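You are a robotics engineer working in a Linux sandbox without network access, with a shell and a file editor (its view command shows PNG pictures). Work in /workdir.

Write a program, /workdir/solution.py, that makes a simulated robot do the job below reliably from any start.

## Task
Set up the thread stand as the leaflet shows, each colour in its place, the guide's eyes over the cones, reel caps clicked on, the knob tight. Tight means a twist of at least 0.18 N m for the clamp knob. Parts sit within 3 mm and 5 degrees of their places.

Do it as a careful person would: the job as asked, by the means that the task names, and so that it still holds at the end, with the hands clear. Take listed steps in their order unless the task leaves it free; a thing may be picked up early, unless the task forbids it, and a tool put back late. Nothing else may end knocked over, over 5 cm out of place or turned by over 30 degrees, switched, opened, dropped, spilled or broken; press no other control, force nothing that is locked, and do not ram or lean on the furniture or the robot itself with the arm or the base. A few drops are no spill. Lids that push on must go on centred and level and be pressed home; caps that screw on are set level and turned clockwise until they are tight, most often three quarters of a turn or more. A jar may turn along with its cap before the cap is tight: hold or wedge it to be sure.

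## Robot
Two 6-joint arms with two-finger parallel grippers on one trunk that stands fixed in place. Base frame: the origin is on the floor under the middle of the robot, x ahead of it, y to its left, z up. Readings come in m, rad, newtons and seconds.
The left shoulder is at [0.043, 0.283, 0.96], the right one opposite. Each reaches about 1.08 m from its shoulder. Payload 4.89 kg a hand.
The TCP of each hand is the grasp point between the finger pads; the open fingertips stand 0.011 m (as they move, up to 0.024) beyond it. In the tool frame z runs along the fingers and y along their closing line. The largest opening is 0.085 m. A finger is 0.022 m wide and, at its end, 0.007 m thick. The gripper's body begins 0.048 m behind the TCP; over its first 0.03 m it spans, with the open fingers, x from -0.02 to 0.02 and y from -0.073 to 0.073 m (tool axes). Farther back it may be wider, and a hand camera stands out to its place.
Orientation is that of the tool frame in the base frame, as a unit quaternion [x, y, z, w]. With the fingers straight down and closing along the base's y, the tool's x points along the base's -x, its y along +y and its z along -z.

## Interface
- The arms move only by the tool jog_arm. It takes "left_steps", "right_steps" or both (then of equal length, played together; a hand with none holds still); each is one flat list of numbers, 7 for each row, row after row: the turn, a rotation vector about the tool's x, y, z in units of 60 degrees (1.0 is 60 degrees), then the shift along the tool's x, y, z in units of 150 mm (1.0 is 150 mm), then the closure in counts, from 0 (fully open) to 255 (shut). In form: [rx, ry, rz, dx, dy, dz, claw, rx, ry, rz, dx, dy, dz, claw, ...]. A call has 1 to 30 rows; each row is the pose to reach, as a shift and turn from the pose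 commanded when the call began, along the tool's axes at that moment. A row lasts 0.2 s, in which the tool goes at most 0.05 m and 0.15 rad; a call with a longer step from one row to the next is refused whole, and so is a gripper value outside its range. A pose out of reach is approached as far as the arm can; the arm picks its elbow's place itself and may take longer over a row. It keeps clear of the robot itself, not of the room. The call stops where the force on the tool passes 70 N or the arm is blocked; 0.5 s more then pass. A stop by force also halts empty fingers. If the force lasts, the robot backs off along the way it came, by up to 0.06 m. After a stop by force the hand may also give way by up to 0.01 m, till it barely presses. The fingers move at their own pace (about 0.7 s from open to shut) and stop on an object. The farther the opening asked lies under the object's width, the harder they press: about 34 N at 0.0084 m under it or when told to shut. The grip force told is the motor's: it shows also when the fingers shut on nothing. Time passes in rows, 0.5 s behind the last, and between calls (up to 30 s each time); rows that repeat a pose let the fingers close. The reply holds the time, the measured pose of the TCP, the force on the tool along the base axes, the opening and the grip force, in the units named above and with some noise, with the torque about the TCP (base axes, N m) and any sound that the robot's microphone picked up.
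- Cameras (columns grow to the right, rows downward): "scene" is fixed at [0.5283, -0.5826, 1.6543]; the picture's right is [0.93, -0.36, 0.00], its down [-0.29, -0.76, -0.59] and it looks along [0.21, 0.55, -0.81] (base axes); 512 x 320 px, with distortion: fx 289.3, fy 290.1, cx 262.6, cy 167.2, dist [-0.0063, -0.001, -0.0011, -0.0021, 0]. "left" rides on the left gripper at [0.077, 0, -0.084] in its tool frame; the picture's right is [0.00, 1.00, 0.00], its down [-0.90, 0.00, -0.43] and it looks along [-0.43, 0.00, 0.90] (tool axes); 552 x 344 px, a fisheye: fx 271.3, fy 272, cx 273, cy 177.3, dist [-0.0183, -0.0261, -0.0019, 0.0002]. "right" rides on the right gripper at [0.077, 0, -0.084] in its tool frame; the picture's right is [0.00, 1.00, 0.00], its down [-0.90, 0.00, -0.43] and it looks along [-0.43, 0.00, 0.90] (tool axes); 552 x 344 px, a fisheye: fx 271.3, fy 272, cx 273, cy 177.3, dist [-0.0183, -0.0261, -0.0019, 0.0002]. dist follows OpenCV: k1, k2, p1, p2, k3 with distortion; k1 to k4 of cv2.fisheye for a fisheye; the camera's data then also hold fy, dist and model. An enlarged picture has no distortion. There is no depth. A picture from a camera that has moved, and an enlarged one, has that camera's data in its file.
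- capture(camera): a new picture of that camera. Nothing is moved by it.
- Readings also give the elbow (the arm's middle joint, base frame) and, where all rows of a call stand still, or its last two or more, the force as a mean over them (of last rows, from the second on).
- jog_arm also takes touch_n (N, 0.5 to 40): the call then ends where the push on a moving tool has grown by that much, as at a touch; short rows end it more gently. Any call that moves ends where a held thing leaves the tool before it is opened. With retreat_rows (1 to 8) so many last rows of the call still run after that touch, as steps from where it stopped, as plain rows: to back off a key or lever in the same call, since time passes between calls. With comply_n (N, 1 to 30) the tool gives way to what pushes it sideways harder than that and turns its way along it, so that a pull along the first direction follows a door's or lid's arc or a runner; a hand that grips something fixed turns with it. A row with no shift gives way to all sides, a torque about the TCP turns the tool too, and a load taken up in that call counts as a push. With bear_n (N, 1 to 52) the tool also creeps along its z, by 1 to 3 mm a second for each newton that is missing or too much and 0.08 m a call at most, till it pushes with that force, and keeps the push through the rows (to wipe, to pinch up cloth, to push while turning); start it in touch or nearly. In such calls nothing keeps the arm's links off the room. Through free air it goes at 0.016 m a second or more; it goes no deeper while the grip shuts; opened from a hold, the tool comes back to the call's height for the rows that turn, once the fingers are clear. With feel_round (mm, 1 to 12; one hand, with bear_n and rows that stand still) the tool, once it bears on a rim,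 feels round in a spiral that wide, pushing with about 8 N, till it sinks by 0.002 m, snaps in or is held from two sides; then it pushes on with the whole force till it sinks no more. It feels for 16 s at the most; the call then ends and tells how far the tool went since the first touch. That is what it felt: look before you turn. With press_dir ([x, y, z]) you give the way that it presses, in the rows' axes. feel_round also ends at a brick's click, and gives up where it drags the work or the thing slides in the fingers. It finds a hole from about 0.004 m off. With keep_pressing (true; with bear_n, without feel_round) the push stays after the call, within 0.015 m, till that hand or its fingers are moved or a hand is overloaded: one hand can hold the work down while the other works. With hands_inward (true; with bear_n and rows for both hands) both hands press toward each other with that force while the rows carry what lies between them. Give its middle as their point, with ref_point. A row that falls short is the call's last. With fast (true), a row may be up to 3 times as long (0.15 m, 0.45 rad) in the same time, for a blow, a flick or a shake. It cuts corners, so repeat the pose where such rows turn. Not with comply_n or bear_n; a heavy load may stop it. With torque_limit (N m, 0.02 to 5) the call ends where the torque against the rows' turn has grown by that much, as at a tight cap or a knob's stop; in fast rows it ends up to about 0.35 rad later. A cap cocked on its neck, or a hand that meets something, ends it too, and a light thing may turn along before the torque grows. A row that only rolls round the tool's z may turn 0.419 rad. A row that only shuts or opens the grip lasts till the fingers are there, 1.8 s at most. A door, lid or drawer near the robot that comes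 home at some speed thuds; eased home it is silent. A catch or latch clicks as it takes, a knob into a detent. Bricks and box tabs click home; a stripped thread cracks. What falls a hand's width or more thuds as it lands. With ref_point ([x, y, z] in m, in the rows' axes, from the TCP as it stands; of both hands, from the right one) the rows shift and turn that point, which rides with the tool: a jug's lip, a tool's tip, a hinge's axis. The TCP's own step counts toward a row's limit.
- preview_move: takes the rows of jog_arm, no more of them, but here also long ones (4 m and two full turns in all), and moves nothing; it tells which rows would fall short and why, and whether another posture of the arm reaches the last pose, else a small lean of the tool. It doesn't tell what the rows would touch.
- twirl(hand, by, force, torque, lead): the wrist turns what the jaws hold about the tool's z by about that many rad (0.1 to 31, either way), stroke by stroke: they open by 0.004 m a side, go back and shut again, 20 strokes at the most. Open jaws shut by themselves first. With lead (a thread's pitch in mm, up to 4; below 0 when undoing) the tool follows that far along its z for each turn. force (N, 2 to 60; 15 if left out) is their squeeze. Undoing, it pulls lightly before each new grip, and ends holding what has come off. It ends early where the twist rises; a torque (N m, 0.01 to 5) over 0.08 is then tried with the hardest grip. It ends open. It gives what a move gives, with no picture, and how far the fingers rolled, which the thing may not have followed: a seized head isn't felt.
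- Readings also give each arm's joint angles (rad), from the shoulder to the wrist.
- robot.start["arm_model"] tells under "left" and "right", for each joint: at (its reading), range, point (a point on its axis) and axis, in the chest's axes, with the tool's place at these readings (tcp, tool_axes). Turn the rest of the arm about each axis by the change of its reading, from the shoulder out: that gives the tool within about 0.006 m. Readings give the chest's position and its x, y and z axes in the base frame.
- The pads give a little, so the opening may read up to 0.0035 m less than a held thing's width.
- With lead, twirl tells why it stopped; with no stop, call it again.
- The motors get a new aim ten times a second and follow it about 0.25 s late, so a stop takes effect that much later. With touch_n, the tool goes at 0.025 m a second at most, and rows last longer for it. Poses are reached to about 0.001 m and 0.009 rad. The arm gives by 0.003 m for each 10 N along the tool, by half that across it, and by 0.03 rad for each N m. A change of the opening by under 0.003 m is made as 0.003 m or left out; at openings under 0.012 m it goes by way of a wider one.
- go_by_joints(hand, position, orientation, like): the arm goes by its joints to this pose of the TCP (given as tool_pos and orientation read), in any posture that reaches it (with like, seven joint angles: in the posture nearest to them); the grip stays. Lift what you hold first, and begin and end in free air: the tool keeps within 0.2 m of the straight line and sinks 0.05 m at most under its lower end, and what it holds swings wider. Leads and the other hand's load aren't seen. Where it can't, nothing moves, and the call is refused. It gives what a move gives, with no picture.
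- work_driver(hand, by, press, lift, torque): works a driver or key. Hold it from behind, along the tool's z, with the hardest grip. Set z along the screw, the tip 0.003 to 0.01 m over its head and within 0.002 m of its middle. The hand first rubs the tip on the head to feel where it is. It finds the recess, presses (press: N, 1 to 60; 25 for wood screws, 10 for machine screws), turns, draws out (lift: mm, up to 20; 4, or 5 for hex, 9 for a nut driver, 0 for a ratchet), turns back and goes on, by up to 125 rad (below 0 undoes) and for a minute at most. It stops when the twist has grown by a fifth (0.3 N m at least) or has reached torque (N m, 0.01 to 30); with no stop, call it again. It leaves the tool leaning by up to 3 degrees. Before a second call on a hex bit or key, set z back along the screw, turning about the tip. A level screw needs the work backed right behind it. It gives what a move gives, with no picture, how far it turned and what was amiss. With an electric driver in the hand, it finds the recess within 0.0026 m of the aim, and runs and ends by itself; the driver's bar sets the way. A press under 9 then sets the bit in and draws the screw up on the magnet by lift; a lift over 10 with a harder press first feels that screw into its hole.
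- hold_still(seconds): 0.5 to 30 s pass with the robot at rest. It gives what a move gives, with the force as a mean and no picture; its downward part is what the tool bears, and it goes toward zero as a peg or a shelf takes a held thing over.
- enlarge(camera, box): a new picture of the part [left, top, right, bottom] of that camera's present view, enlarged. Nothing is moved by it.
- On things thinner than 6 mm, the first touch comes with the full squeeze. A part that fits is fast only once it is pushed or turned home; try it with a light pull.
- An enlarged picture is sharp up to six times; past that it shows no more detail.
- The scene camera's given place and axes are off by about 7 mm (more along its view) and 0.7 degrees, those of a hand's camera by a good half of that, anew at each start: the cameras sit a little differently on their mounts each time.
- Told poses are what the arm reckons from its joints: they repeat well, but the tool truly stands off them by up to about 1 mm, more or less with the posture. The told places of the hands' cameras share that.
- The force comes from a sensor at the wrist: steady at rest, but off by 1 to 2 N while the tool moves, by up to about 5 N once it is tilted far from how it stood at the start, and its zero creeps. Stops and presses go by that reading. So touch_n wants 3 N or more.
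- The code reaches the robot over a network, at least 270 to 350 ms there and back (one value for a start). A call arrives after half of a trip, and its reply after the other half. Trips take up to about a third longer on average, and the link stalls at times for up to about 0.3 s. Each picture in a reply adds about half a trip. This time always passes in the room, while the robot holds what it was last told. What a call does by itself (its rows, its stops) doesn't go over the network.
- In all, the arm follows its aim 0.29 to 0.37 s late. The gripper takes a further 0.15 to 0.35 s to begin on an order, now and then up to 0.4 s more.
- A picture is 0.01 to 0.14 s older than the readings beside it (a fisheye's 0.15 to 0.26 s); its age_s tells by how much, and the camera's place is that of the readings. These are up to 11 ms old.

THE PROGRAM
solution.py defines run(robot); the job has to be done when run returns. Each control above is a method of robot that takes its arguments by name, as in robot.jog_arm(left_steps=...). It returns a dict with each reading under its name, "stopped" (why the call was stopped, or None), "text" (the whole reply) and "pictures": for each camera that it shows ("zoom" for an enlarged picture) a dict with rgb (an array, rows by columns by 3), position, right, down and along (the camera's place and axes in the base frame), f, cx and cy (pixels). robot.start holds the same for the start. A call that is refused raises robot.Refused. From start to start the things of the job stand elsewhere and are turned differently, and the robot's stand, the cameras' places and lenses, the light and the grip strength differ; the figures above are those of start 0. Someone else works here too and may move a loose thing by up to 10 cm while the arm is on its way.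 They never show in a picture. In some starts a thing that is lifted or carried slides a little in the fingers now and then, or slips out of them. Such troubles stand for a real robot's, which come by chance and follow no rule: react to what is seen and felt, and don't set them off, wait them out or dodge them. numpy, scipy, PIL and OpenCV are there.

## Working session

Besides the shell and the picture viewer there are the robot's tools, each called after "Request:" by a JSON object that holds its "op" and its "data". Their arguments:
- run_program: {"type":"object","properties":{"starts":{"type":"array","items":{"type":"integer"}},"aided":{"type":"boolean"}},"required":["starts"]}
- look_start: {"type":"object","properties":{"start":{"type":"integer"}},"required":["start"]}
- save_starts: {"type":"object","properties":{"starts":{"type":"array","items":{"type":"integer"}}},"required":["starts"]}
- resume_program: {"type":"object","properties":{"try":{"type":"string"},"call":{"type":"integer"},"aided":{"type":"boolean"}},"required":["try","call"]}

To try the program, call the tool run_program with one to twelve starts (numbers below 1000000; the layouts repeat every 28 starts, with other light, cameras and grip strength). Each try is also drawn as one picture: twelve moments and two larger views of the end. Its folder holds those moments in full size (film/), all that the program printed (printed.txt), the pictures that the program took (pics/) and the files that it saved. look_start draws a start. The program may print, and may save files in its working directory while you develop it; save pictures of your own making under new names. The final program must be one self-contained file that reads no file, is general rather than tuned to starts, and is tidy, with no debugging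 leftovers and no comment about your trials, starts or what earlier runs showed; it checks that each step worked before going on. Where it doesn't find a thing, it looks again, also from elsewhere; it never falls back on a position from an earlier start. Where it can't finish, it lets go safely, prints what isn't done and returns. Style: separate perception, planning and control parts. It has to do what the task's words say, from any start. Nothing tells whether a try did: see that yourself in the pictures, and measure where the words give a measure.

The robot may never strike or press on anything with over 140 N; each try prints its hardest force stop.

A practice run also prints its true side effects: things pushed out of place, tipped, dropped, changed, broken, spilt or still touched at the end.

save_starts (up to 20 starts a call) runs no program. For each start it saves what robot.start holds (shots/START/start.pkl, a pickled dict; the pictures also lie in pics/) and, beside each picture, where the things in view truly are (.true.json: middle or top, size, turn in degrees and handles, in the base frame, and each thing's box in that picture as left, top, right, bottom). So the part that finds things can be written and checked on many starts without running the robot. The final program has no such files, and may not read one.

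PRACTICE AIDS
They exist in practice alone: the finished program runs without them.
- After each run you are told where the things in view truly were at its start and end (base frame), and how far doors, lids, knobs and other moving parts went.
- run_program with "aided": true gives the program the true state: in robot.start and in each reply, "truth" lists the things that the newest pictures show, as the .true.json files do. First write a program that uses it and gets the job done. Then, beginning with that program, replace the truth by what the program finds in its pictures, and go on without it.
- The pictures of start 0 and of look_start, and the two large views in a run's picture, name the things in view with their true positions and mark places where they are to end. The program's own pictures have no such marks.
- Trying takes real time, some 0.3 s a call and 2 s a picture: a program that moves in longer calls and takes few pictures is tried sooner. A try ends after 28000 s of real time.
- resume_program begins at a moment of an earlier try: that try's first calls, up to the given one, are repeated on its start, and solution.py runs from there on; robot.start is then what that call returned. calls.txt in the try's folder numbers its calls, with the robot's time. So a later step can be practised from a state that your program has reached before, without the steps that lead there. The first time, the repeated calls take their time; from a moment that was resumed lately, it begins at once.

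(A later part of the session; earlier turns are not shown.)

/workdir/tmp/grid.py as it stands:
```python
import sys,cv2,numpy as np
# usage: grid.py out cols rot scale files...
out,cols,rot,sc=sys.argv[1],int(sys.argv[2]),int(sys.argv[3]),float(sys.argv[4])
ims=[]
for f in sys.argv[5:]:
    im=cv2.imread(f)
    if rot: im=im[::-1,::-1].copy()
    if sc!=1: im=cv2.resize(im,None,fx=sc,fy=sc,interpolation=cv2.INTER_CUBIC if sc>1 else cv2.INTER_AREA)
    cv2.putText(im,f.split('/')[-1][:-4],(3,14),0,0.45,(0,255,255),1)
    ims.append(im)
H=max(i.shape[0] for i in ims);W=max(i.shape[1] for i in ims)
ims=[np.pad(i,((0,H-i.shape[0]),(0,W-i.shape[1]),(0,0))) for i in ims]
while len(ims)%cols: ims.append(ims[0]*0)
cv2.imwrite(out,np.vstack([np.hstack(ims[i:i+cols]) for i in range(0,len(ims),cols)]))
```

Request:
{"op": "run_program", "data": {"starts": [4,6,7,9,12,13,15,20,22,27], "aided": true}}

```text
start 4: the program ran to its end; ended at 28 s after 16 calls; force stops 0; side effects: none; picture: runs/011_start4/film.png
truly, at the start (base frame, m): thread stand base middle [0.861, -0.002, 0.782], turned -87.0 degrees; cone holder middle [0.884, 0.213, 0.765], turned -122.0 degrees; cone holder middle [0.666, 0.37, 0.765], turned -148.0 degrees; cone holder middle [0.713, 0.124, 0.765], turned -29.0 degrees; red overlock cone middle [0.853, 0.451, 0.796], turned -109.0 degrees; yellow overlock cone middle [1.052, 0.322, 0.796], turned -137.0 degrees; blue overlock cone middle [0.786, 0.307, 0.796], turned 153.0 degrees; green cotton reel middle [0.61, -0.43, 0.767], turned 177.0 degrees; purple cotton reel middle [0.973, -0.367, 0.767], turned -113.0 degrees; pin cushion middle [0.808, -0.487, 0.758], turned 40.0 degrees; guide mast middle [0.819, -0.244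, 0.849], turned -58.0 degrees; thread guide middle [0.683, -0.065, 0.747], turned -94.0 degrees; reel cap middle [0.63, -0.365, 0.748], turned -25.0 degrees; reel cap middle [0.648, -0.25, 0.748], turned -91.0 degrees; clamp knob middle [0.905, -0.271, 0.752], turned -18.0 degrees; mast block middle [0.819, -0.244, 0.756], turned -58.0 degrees
truly, at the end (base frame, m): thread stand base middle [0.861, -0.002, 0.782], turned -87.0 degrees; cone holder middle [0.884, 0.213, 0.765], turned -122.0 degrees; cone holder middle [0.666, 0.37, 0.765], turned -148.0 degrees; cone holder middle [0.713, 0.124, 0.765], turned -29.0 degrees; red overlock cone middle [0.853, 0.451, 0.796], turned -109.0 degrees; yellow overlock cone middle [1.052, 0.322, 0.796], turned -137.0 degrees; blue overlock cone middle [0.786, 0.307, 0.796], turned 153.0 degrees; green cotton reel middle [0.61, -0.43, 0.767], turned 177.0 degrees; purple cotton reel middle [0.973, -0.367, 0.767], turned -113.0 degrees; pin cushion middle [0.808, -0.487, 0.758], turned 40.0 degrees; guide mast middle [0.819, -0.244, 0.849], turned -58.0 degrees; thread guide middle [0.683, -0.065, 0.747], turned -94.0 degrees; reel cap middle [0.63, -0.365, 0.748], turned -25.0 degrees; reel cap middle [0.648, -0.25, 0.748], turned -91.0 degrees; clamp knob middle [0.905, -0.271, 0.752], turned -18.0 degrees; thread stand leaflet middle [1.133, 0.028, 0.873], turned -83.0 degrees

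start 6: the program ran to its end; ended at 27 s after 16 calls; force stops 0; side effects: none; picture: runs/011_start6/film.png
truly, at the start (base frame, m): thread stand base middle [0.793, 0.006, 0.782], turned -87.0 degrees; cone holder middle [0.807, 0.533, 0.765], turned 96.0 degrees; cone holder middle [0.844, 0.231, 0.765], turned 56.0 degrees; cone holder middle [0.806, 0.439, 0.765], turned -137.0 degrees; red overlock cone middle [0.938, 0.048, 0.796], turned 53.0 degrees; yellow overlock cone middle [0.919, 0.457, 0.796], turned -8.0 degrees; blue overlock cone middle [0.686, 0.339, 0.796], turned -12.0 degrees; green cotton reel middle [0.605, -0.181, 0.767], turned -69.0 degrees; purple cotton reel middle [0.854, -0.366, 0.767], turned 83.0 degrees; pin cushion middle [1.038, -0.333, 0.758], turned -90.0 degrees; guide mast middle [0.764, -0.272, 0.849], turned -91.0 degrees; thread guide middle [0.619, 0.081, 0.747], turned -89.0 degrees; reel cap middle [0.841, -0.277, 0.748], turned 26.0 degrees; reel cap middle [0.955, -0.135, 0.748], turned -36.0 degrees; clamp knob middle [0.683, -0.243, 0.752], turned -15.0 degrees; mast block middle [0.764, -0.272, 0.756], turned -91.0 degrees
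truly, at the end (base frame, m): thread stand base middle [0.793, 0.006, 0.782], turned -87.0 degrees; cone holder middle [0.807, 0.533, 0.765], turned 96.0 degrees; cone holder middle [0.844, 0.231, 0.765], turned 56.0 degrees; cone holder middle [0.806, 0.439, 0.765], turned -137.0 degrees; red overlock cone middle [0.938, 0.048, 0.796], turned 53.0 degrees; yellow overlock cone middle [0.919, 0.457, 0.796], turned -8.0 degrees; blue overlock cone middle [0.686, 0.339, 0.796], turned -12.0 degrees; green cotton reel middle [0.605, -0.181, 0.767], turned -69.0 degrees; purple cotton reel middle [0.854, -0.366, 0.767], turned 83.0 degrees; pin cushion middle [1.038, -0.333, 0.758], turned -90.0 degrees; guide mast middle [0.764, -0.272, 0.849], turned -91.0 degrees; thread guide middle [0.619, 0.081, 0.747], turned -89.0 degrees; reel cap middle [0.841, -0.277, 0.748], turned 26.0 degrees; reel cap middle [0.955, -0.135, 0.748], turned -36.0 degrees; clamp knob middle [0.683, -0.243, 0.752], turned -15.0 degrees; thread stand leaflet middle [1.103, -0.058, 0.873], turned -90.0 degrees

start 7: the program ran to its end; ended at 28 s after 16 calls; force stops 0; side effects: none; picture: runs/011_start7/film.png
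truly, at the start (base frame, m): thread stand base middle [0.798, 0.05, 0.782], turned -87.0 degrees; cone holder middle [0.697, 0.295, 0.765], turned 79.0 degrees; cone holder middle [0.866, 0.457, 0.765], turned 133.0 degrees; cone holder middle [0.674, 0.401, 0.765], turned -107.0 degrees; red overlock cone middle [1.031, 0.382, 0.796], turned -123.0 degrees; yellow overlock cone middle [0.784, 0.333, 0.796], turned -157.0 degrees; blue overlock cone middle [0.957, -0.004, 0.796], turned -13.0 degrees; green cotton reel middle [0.824, -0.346, 0.767], turned 122.0 degrees; purple cotton reel middle [0.604, -0.226, 0.767], turned 41.0 degrees; pin cushion middle [0.955, -0.284, 0.758], turned 137.0 degrees; guide mast middle [0.787, -0.154, 0.849], turned -96.0 degrees; thread guide middle [0.652, -0.076, 0.747], turned 87.0 degrees; reel cap middle [0.767, -0.326, 0.748], turned -178.0 degrees; reel cap middle [0.668, -0.336, 0.748], turned 8.0 degrees; clamp knob middle [0.866, -0.219, 0.752], turned -109.0 degrees; mast block middle [0.787, -0.154, 0.756], turned -96.0 degrees
truly, at the end (base frame, m): thread stand base middle [0.798, 0.05, 0.782], turned -87.0 degrees; cone holder middle [0.697, 0.295, 0.765], turned 79.0 degrees; cone holder middle [0.866, 0.457, 0.765], turned 133.0 degrees; cone holder middle [0.674, 0.401, 0.765], turned -107.0 degrees; red overlock cone middle [1.031, 0.382, 0.796], turned -123.0 degrees; yellow overlock cone middle [0.784, 0.333, 0.796], turned -157.0 degrees; blue overlock cone middle [0.957, -0.004, 0.796], turned -13.0 degrees; green cotton reel middle [0.824, -0.346, 0.767], turned 122.0 degrees; purple cotton reel middle [0.604, -0.226, 0.767], turned 41.0 degrees; pin cushion middle [0.955, -0.284, 0.758], turned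 137.0 degrees; guide mast middle [0.787, -0.154, 0.849], turned -96.0 degrees; thread guide middle [0.652, -0.076, 0.747], turned 87.0 degrees; reel cap middle [0.767, -0.326, 0.748], turned -178.0 degrees; reel cap middle [0.668, -0.336, 0.748], turned 8.0 degrees; clamp knob middle [0.866, -0.219, 0.752], turned -109.0 degrees; mast block middle [0.787, -0.154, 0.756], turned -96.0 degrees

start 9: the program ran to its end; ended at 27 s after 16 calls; force stops 0; side effects: none; picture: runs/011_start9/film.png
truly, at the start (base frame, m): thread stand base middle [0.817, -0.023, 0.782], turned 92.0 degrees; cone holder middle [0.895, 0.236, 0.765], turned 127.0 degrees; cone holder middle [0.653, 0.165, 0.765], turned -71.0 degrees; cone holder middle [0.661, 0.31, 0.765], turned -137.0 degrees; red overlock cone middle [0.761, 0.369, 0.796], turned -118.0 degrees; yellow overlock cone middle [0.776, 0.484, 0.796], turned -51.0 degrees; blue overlock cone middle [1.049, 0.358, 0.796], turned -167.0 degrees; green cotton reel middle [0.662, -0.451, 0.767], turned -108.0 degrees; purple cotton reel middle [0.973, -0.005, 0.767], turned 168.0 degrees; pin cushion middle [0.916, -0.316, 0.758], turned 23.0 degrees; guide mast middle [0.794, -0.237, 0.849], turned -64.0 degrees; thread guide middle [0.655, -0.143, 0.747], turned 104.0 degrees; reel cap middle [0.661, -0.292, 0.748], turned -121.0 degrees; reel cap middle [0.827, -0.334, 0.748], turned 80.0 degrees; clamp knob middle [0.979, -0.42, 0.752], turned -163.0 degrees; mast block middle [0.794, -0.237, 0.756], turned -64.0 degrees
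truly, at the end (base frame, m): thread stand base middle [0.817, -0.023, 0.782], turned 92.0 degrees; cone holder middle [0.895, 0.236, 0.765], turned 127.0 degrees; cone holder middle [0.653, 0.165, 0.765], turned -71.0 degrees; cone holder middle [0.661, 0.31, 0.765], turned -137.0 degrees; red overlock cone middle [0.761, 0.369, 0.796], turned -118.0 degrees; yellow overlock cone middle [0.776, 0.484, 0.796], turned -51.0 degrees; blue overlock cone middle [1.049, 0.358, 0.796], turned -167.0 degrees; green cotton reel middle [0.662, -0.451, 0.767], turned -108.0 degrees; purple cotton reel middle [0.973, -0.005, 0.767], turned 168.0 degrees; pin cushion middle [0.916, -0.316, 0.758], turned 23.0 degrees; guide mast middle [0.794, -0.237, 0.849], turned -64.0 degrees; thread guide middle [0.655, -0.143, 0.747], turned 104.0 degrees; reel cap middle [0.661, -0.292, 0.748], turned -121.0 degrees; reel cap middle [0.827, -0.334, 0.748], turned 80.0 degrees; clamp knob middle [0.979, -0.42, 0.752], turned -163.0 degrees; mast block middle [0.794, -0.237, 0.756], turned -64.0 degrees

start 12: the program ran to its end; ended at 28 s after 16 calls; force stops 0; side effects: none; picture: runs/011_start12/film.png
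truly, at the start (base frame, m): thread stand base middle [0.792, 0.005, 0.782], turned 89.0 degrees; cone holder middle [0.928, 0.23, 0.765], turned -96.0 degrees; cone holder middle [0.848, 0.413, 0.765], turned -117.0 degrees; cone holder middle [0.632, 0.326, 0.765], turned -127.0 degrees; red overlock cone middle [0.951, 0.02, 0.796], turned -119.0 degrees; yellow overlock cone middle [0.96, 0.326, 0.796], turned 63.0 degrees; blue overlock cone middle [0.785, 0.296, 0.796], turned -151.0 degrees; green cotton reel middle [0.868, -0.326, 0.767], turned -20.0 degrees; purple cotton reel middle [0.688, -0.207, 0.767], turned -106.0 degrees; pin cushion middle [0.961, -0.139, 0.758], turned 102.0 degrees; guide mast middle [0.835, -0.207, 0.849], turned -99.0 degrees; thread guide middle [0.633, 0.019, 0.747], turned 83.0 degrees; reel cap middle [0.933, -0.244, 0.748], turned -45.0 degrees; reel cap middle [0.807, -0.472, 0.748], turned -137.0 degrees; clamp knob middle [0.737, -0.397, 0.752], turned -72.0 degrees; mast block middle [0.835, -0.207, 0.756], turned -99.0 degrees
truly, at the end (base frame, m): thread stand base middle [0.792, 0.005, 0.782], turned 89.0 degrees; cone holder middle [0.928, 0.23, 0.765], turned -96.0 degrees; cone holder middle [0.848, 0.413, 0.765], turned -117.0 degrees; cone holder middle [0.632, 0.326, 0.765], turned -127.0 degrees; red overlock cone middle [0.951, 0.02, 0.796], turned -119.0 degrees; yellow overlock cone middle [0.96, 0.326, 0.796], turned 63.0 degrees; blue overlock cone middle [0.785, 0.296, 0.796], turned -151.0 degrees; green cotton reel middle [0.868, -0.326, 0.767], turned -20.0 degrees; purple cotton reel middle [0.688, -0.207, 0.767], turned -106.0 degrees; pin cushion middle [0.961, -0.139, 0.758], turned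 102.0 degrees; guide mast middle [0.835, -0.207, 0.849], turned -99.0 degrees; thread guide middle [0.633, 0.019, 0.747], turned 83.0 degrees; reel cap middle [0.933, -0.244, 0.748], turned -45.0 degrees; reel cap middle [0.807, -0.472, 0.748], turned -137.0 degrees; clamp knob middle [0.737, -0.397, 0.752], turned -72.0 degrees; mast block middle [0.835, -0.207, 0.756], turned -99.0 degrees

start 13: the program ran to its end; ended at 28 s after 16 calls; force stops 0; side effects: none; picture: runs/011_start13/film.png
truly, at the start (base frame, m): thread stand base middle [0.789, 0.029, 0.782], turned -86.0 degrees; cone holder middle [0.661, 0.295, 0.765], turned 53.0 degrees; cone holder middle [1.071, 0.363, 0.765], turned 150.0 degrees; cone holder middle [0.839, 0.298, 0.765], turned -70.0 degrees; red overlock cone middle [0.922, 0.192, 0.796], turned 90.0 degrees; yellow overlock cone middle [0.744, 0.461, 0.796], turned 163.0 degrees; blue overlock cone middle [0.944, 0.289, 0.796], turned -49.0 degrees; green cotton reel middle [0.749, -0.404, 0.767], turned -104.0 degrees; purple cotton reel middle [0.849, -0.284, 0.767], turned -5.0 degrees; pin cushion middle [0.633, -0.247, 0.758], turned -75.0 degrees; guide mast middle [0.87, -0.185, 0.849], turned -75.0 degrees; thread guide middle [0.643, 0.073, 0.747], turned -90.0 degrees; reel cap middle [1.014, -0.278, 0.748], turned -76.0 degrees; reel cap middle [0.776, -0.206, 0.748], turned -79.0 degrees; clamp knob middle [0.599, -0.095, 0.752], turned 85.0 degrees; mast block middle [0.87, -0.185, 0.756], turned -75.0 degrees
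truly, at the end (base frame, m): thread stand base middle [0.789, 0.029, 0.782], turned -86.0 degrees; cone holder middle [0.661, 0.295, 0.765], turned 53.0 degrees; cone holder middle [1.071, 0.363, 0.765], turned 150.0 degrees; cone holder middle [0.839, 0.298, 0.765], turned -70.0 degrees; red overlock cone middle [0.922, 0.192, 0.796], turned 90.0 degrees; yellow overlock cone middle [0.744, 0.461, 0.796], turned 163.0 degrees; blue overlock cone middle [0.944, 0.289, 0.796], turned -49.0 degrees; green cotton reel middle [0.749, -0.404, 0.767], turned -104.0 degrees; purple cotton reel middle [0.849, -0.284, 0.767], turned -5.0 degrees; pin cushion middle [0.633, -0.247, 0.758], turned -75.0 degrees; guide mast middle [0.87, -0.185, 0.849], turned -75.0 degrees; thread guide middle [0.643, 0.073, 0.747], turned -90.0 degrees; reel cap middle [1.014, -0.278, 0.748], turned -76.0 degrees; reel cap middle [0.776, -0.206, 0.748], turned -79.0 degrees; clamp knob middle [0.599, -0.095, 0.752], turned 85.0 degrees; mast block middle [0.87, -0.185, 0.756], turned -75.0 degrees

start 15: the program ran to its end; ended at 31 s after 16 calls; force stops 0; side effects: none; picture: runs/011_start15/film.png
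truly, at the start (base frame, m): thread stand base middle [0.872, -0.032, 0.782], turned 113.0 degrees; cone holder middle [0.665, 0.092, 0.765], turned -10.0 degrees; cone holder middle [0.949, 0.182, 0.765], turned 76.0 degrees; cone holder middle [0.724, 0.332, 0.765], turned 55.0 degrees; red overlock cone middle [0.62, 0.233, 0.796], turned 6.0 degrees; yellow overlock cone middle [0.762, 0.2, 0.796], turned 8.0 degrees; blue overlock cone middle [0.897, 0.387, 0.796], turned 170.0 degrees; green cotton reel middle [0.708, -0.518, 0.767], turned 89.0 degrees; purple cotton reel middle [0.93, -0.475, 0.767], turned 62.0 degrees; pin cushion middle [0.794, -0.387, 0.758], turned -61.0 degrees; guide mast middle [0.885, -0.356, 0.849], turned -94.0 degrees; thread guide middle [0.672, -0.116, 0.747], turned 77.0 degrees; reel cap middle [0.978, -0.245, 0.748], turned 93.0 degrees; reel cap middle [0.853, -0.499, 0.748], turned 116.0 degrees; clamp knob middle [0.724, -0.261, 0.752], turned -5.0 degrees; mast block middle [0.885, -0.356, 0.756], turned -94.0 degrees
truly, at the end (base frame, m): thread stand base middle [0.872, -0.032, 0.782], turned 113.0 degrees; cone holder middle [0.665, 0.092, 0.765], turned -10.0 degrees; cone holder middle [0.949, 0.182, 0.765], turned 76.0 degrees; cone holder middle [0.724, 0.332, 0.765], turned 55.0 degrees; red overlock cone middle [0.62, 0.233, 0.796], turned 6.0 degrees; yellow overlock cone middle [0.762, 0.2, 0.796], turned 8.0 degrees; blue overlock cone middle [0.897, 0.387, 0.796], turned 170.0 degrees; green cotton reel middle [0.708, -0.518, 0.767], turned 89.0 degrees; purple cotton reel middle [0.93, -0.475, 0.767], turned 62.0 degrees; pin cushion middle [0.794, -0.387, 0.758], turned -61.0 degrees; guide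 mast middle [0.885, -0.356, 0.849], turned -94.0 degrees; thread guide middle [0.672, -0.116, 0.747], turned 77.0 degrees; reel cap middle [0.978, -0.245, 0.748], turned 93.0 degrees; reel cap middle [0.853, -0.499, 0.748], turned 116.0 degrees; clamp knob middle [0.724, -0.261, 0.752], turned -5.0 degrees; thread stand leaflet middle [1.132, -0.056, 0.873], turned -95.0 degrees

start 20: the program ran to its end; ended at 26 s after 16 calls; force stops 0; side effects: none; picture: runs/011_start20/film.png
truly, at the start (base frame, m): thread stand base middle [0.804, -0.026, 0.782], turned -86.0 degrees; cone holder middle [0.625, 0.109, 0.765], turned -171.0 degrees; cone holder middle [1.032, 0.293, 0.765], turned -147.0 degrees; cone holder middle [0.816, 0.428, 0.765], turned 95.0 degrees; red overlock cone middle [0.72, 0.499, 0.796], turned -8.0 degrees; yellow overlock cone middle [0.912, 0.525, 0.796], turned -121.0 degrees; blue overlock cone middle [0.891, 0.209, 0.796], turned 114.0 degrees; green cotton reel middle [0.955, -0.388, 0.767], turned 153.0 degrees; purple cotton reel middle [0.958, 0.042, 0.767], turned 93.0 degrees; pin cushion middle [0.848, -0.316, 0.758], turned 92.0 degrees; guide mast middle [0.901, -0.235, 0.849], turned -82.0 degrees; thread guide middle [0.709, 0.314, 0.747], turned 0.0 degrees; reel cap middle [0.685, -0.35, 0.748], turned 136.0 degrees; reel cap middle [0.798, -0.393, 0.748], turned -101.0 degrees; clamp knob middle [0.663, -0.217, 0.752], turned 130.0 degrees; mast block middle [0.901, -0.235, 0.756], turned -82.0 degrees
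truly, at the end (base frame, m): thread stand base middle [0.804, -0.026, 0.782], turned -86.0 degrees; cone holder middle [0.625, 0.109, 0.765], turned -171.0 degrees; cone holder middle [1.032, 0.293, 0.765], turned -147.0 degrees; cone holder middle [0.816, 0.428, 0.765], turned 95.0 degrees; red overlock cone middle [0.72, 0.499, 0.796], turned -8.0 degrees; yellow overlock cone middle [0.912, 0.525, 0.796], turned -121.0 degrees; blue overlock cone middle [0.891, 0.209, 0.796], turned 114.0 degrees; green cotton reel middle [0.955, -0.388, 0.767], turned 153.0 degrees; purple cotton reel middle [0.958, 0.042, 0.767], turned 93.0 degrees; pin cushion middle [0.848, -0.316, 0.758], turned 92.0 degrees; guide mast middle [0.901, -0.235, 0.849], turned -82.0 degrees; thread guide middle [0.709, 0.314, 0.747], turned 0.0 degrees; reel cap middle [0.685, -0.35, 0.748], turned 136.0 degrees; reel cap middle [0.798, -0.393, 0.748], turned -101.0 degrees; clamp knob middle [0.663, -0.217, 0.752], turned 130.0 degrees; thread stand leaflet middle [1.14, -0.048, 0.873], turned -92.0 degrees

start 22: the program ran to its end; ended at 27 s after 16 calls; force stops 0; side effects: none; picture: runs/011_start22/film.png
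truly, at the start (base frame, m): thread stand base middle [0.868, -0.061, 0.782], turned -79.0 degrees; cone holder middle [0.748, 0.215, 0.765], turned -17.0 degrees; cone holder middle [0.653, 0.164, 0.765], turned -71.0 degrees; cone holder middle [0.745, 0.328, 0.765], turned -8.0 degrees; red overlock cone middle [0.898, 0.487, 0.796], turned -80.0 degrees; yellow overlock cone middle [0.858, 0.17, 0.796], turned 13.0 degrees; blue overlock cone middle [0.928, 0.274, 0.796], turned -96.0 degrees; green cotton reel middle [0.807, -0.381, 0.767], turned -7.0 degrees; purple cotton reel middle [0.724, -0.285, 0.767], turned -70.0 degrees; pin cushion middle [0.873, -0.424, 0.758], turned 131.0 degrees; guide mast middle [0.911, -0.33, 0.849], turned -98.0 degrees; thread guide middle [0.706, -0.014, 0.747], turned -86.0 degrees; reel cap middle [0.917, -0.245, 0.748], turned 100.0 degrees; reel cap middle [0.797, -0.511, 0.748], turned 101.0 degrees; clamp knob middle [0.836, -0.292, 0.752], turned -166.0 degrees; mast block middle [0.911, -0.33, 0.756], turned -98.0 degrees
truly, at the end (base frame, m): thread stand base middle [0.868, -0.061, 0.782], turned -79.0 degrees; cone holder middle [0.748, 0.215, 0.765], turned -17.0 degrees; cone holder middle [0.653, 0.164, 0.765], turned -71.0 degrees; cone holder middle [0.745, 0.328, 0.765], turned -8.0 degrees; red overlock cone middle [0.898, 0.487, 0.796], turned -80.0 degrees; yellow overlock cone middle [0.858, 0.17, 0.796], turned 13.0 degrees; blue overlock cone middle [0.928, 0.274, 0.796], turned -96.0 degrees; green cotton reel middle [0.807, -0.381, 0.767], turned -7.0 degrees; purple cotton reel middle [0.724, -0.285, 0.767], turned -70.0 degrees; pin cushion middle [0.873, -0.424, 0.758], turned 131.0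 degrees; guide mast middle [0.911, -0.33, 0.849], turned -98.0 degrees; thread guide middle [0.706, -0.014, 0.747], turned -86.0 degrees; reel cap middle [0.917, -0.245, 0.748], turned 100.0 degrees; reel cap middle [0.797, -0.511, 0.748], turned 101.0 degrees; clamp knob middle [0.836, -0.292, 0.752], turned -166.0 degrees; thread stand leaflet middle [1.14, 0.063, 0.873], turned -100.0 degrees

start 27: the program ran to its end; ended at 26 s after 16 calls; force stops 0; side effects: none; picture: runs/011_start27/film.png
truly, at the start (base frame, m): thread stand base middle [0.888, -0.041, 0.782], turned -9.0 degrees; cone holder middle [0.772, 0.121, 0.765], turned 138.0 degrees; cone holder middle [1.071, 0.378, 0.765], turned 5.0 degrees; cone holder middle [0.869, 0.283, 0.765], turned 67.0 degrees; red overlock cone middle [0.726, 0.335, 0.796], turned -15.0 degrees; yellow overlock cone middle [0.812, 0.485, 0.796], turned 173.0 degrees; blue overlock cone middle [0.891, 0.161, 0.796], turned -121.0 degrees; green cotton reel middle [0.695, -0.443, 0.767], turned -14.0 degrees; purple cotton reel middle [0.699, -0.182, 0.767], turned 89.0 degrees; pin cushion middle [0.788, -0.431, 0.758], turned 109.0 degrees; guide mast middle [0.8, -0.257, 0.849], turned -121.0 degrees; thread guide middle [0.668, -0.019, 0.747], turned 80.0 degrees; reel cap middle [0.92, -0.353, 0.748], turned -138.0 degrees; reel cap middle [0.99, -0.378, 0.748], turned -137.0 degrees; clamp knob middle [0.707, -0.342, 0.752], turned -80.0 degrees; mast block middle [0.8, -0.257, 0.756], turned -121.0 degrees
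truly, at the end (base frame, m): thread stand base middle [0.888, -0.041, 0.782], turned -9.0 degrees; cone holder middle [0.772, 0.121, 0.765], turned 138.0 degrees; cone holder middle [1.071, 0.378, 0.765], turned 5.0 degrees; cone holder middle [0.869, 0.283, 0.765], turned 67.0 degrees; red overlock cone middle [0.726, 0.335, 0.796], turned -15.0 degrees; yellow overlock cone middle [0.812, 0.485, 0.796], turned 173.0 degrees; blue overlock cone middle [0.891, 0.161, 0.796], turned -121.0 degrees; green cotton reel middle [0.695, -0.443, 0.767], turned -14.0 degrees; purple cotton reel middle [0.699, -0.182, 0.767], turned 89.0 degrees; pin cushion middle [0.788, -0.431, 0.758], turned 109.0 degrees; guide mast middle [0.8, -0.257, 0.849], turned -121.0 degrees; thread guide middle [0.668, -0.019, 0.747], turned 80.0 degrees; reel cap middle [0.92, -0.353, 0.748], turned -138.0 degrees; reel cap middle [0.99, -0.378, 0.748], turned -137.0 degrees; clamp knob middle [0.707, -0.342, 0.752], turned -80.0 degrees; thread stand leaflet middle [1.177, 0.107, 0.873], turned -96.0 degrees
```

```bash
cd /workdir; python3 tmp/grid.py tmp/g.png 5 1 0.6 $(ls -d runs/01[01]* | while read r; do ls $r/pics/*zoom.png | sed -n 3p; done)
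```

```text
(no output)
```

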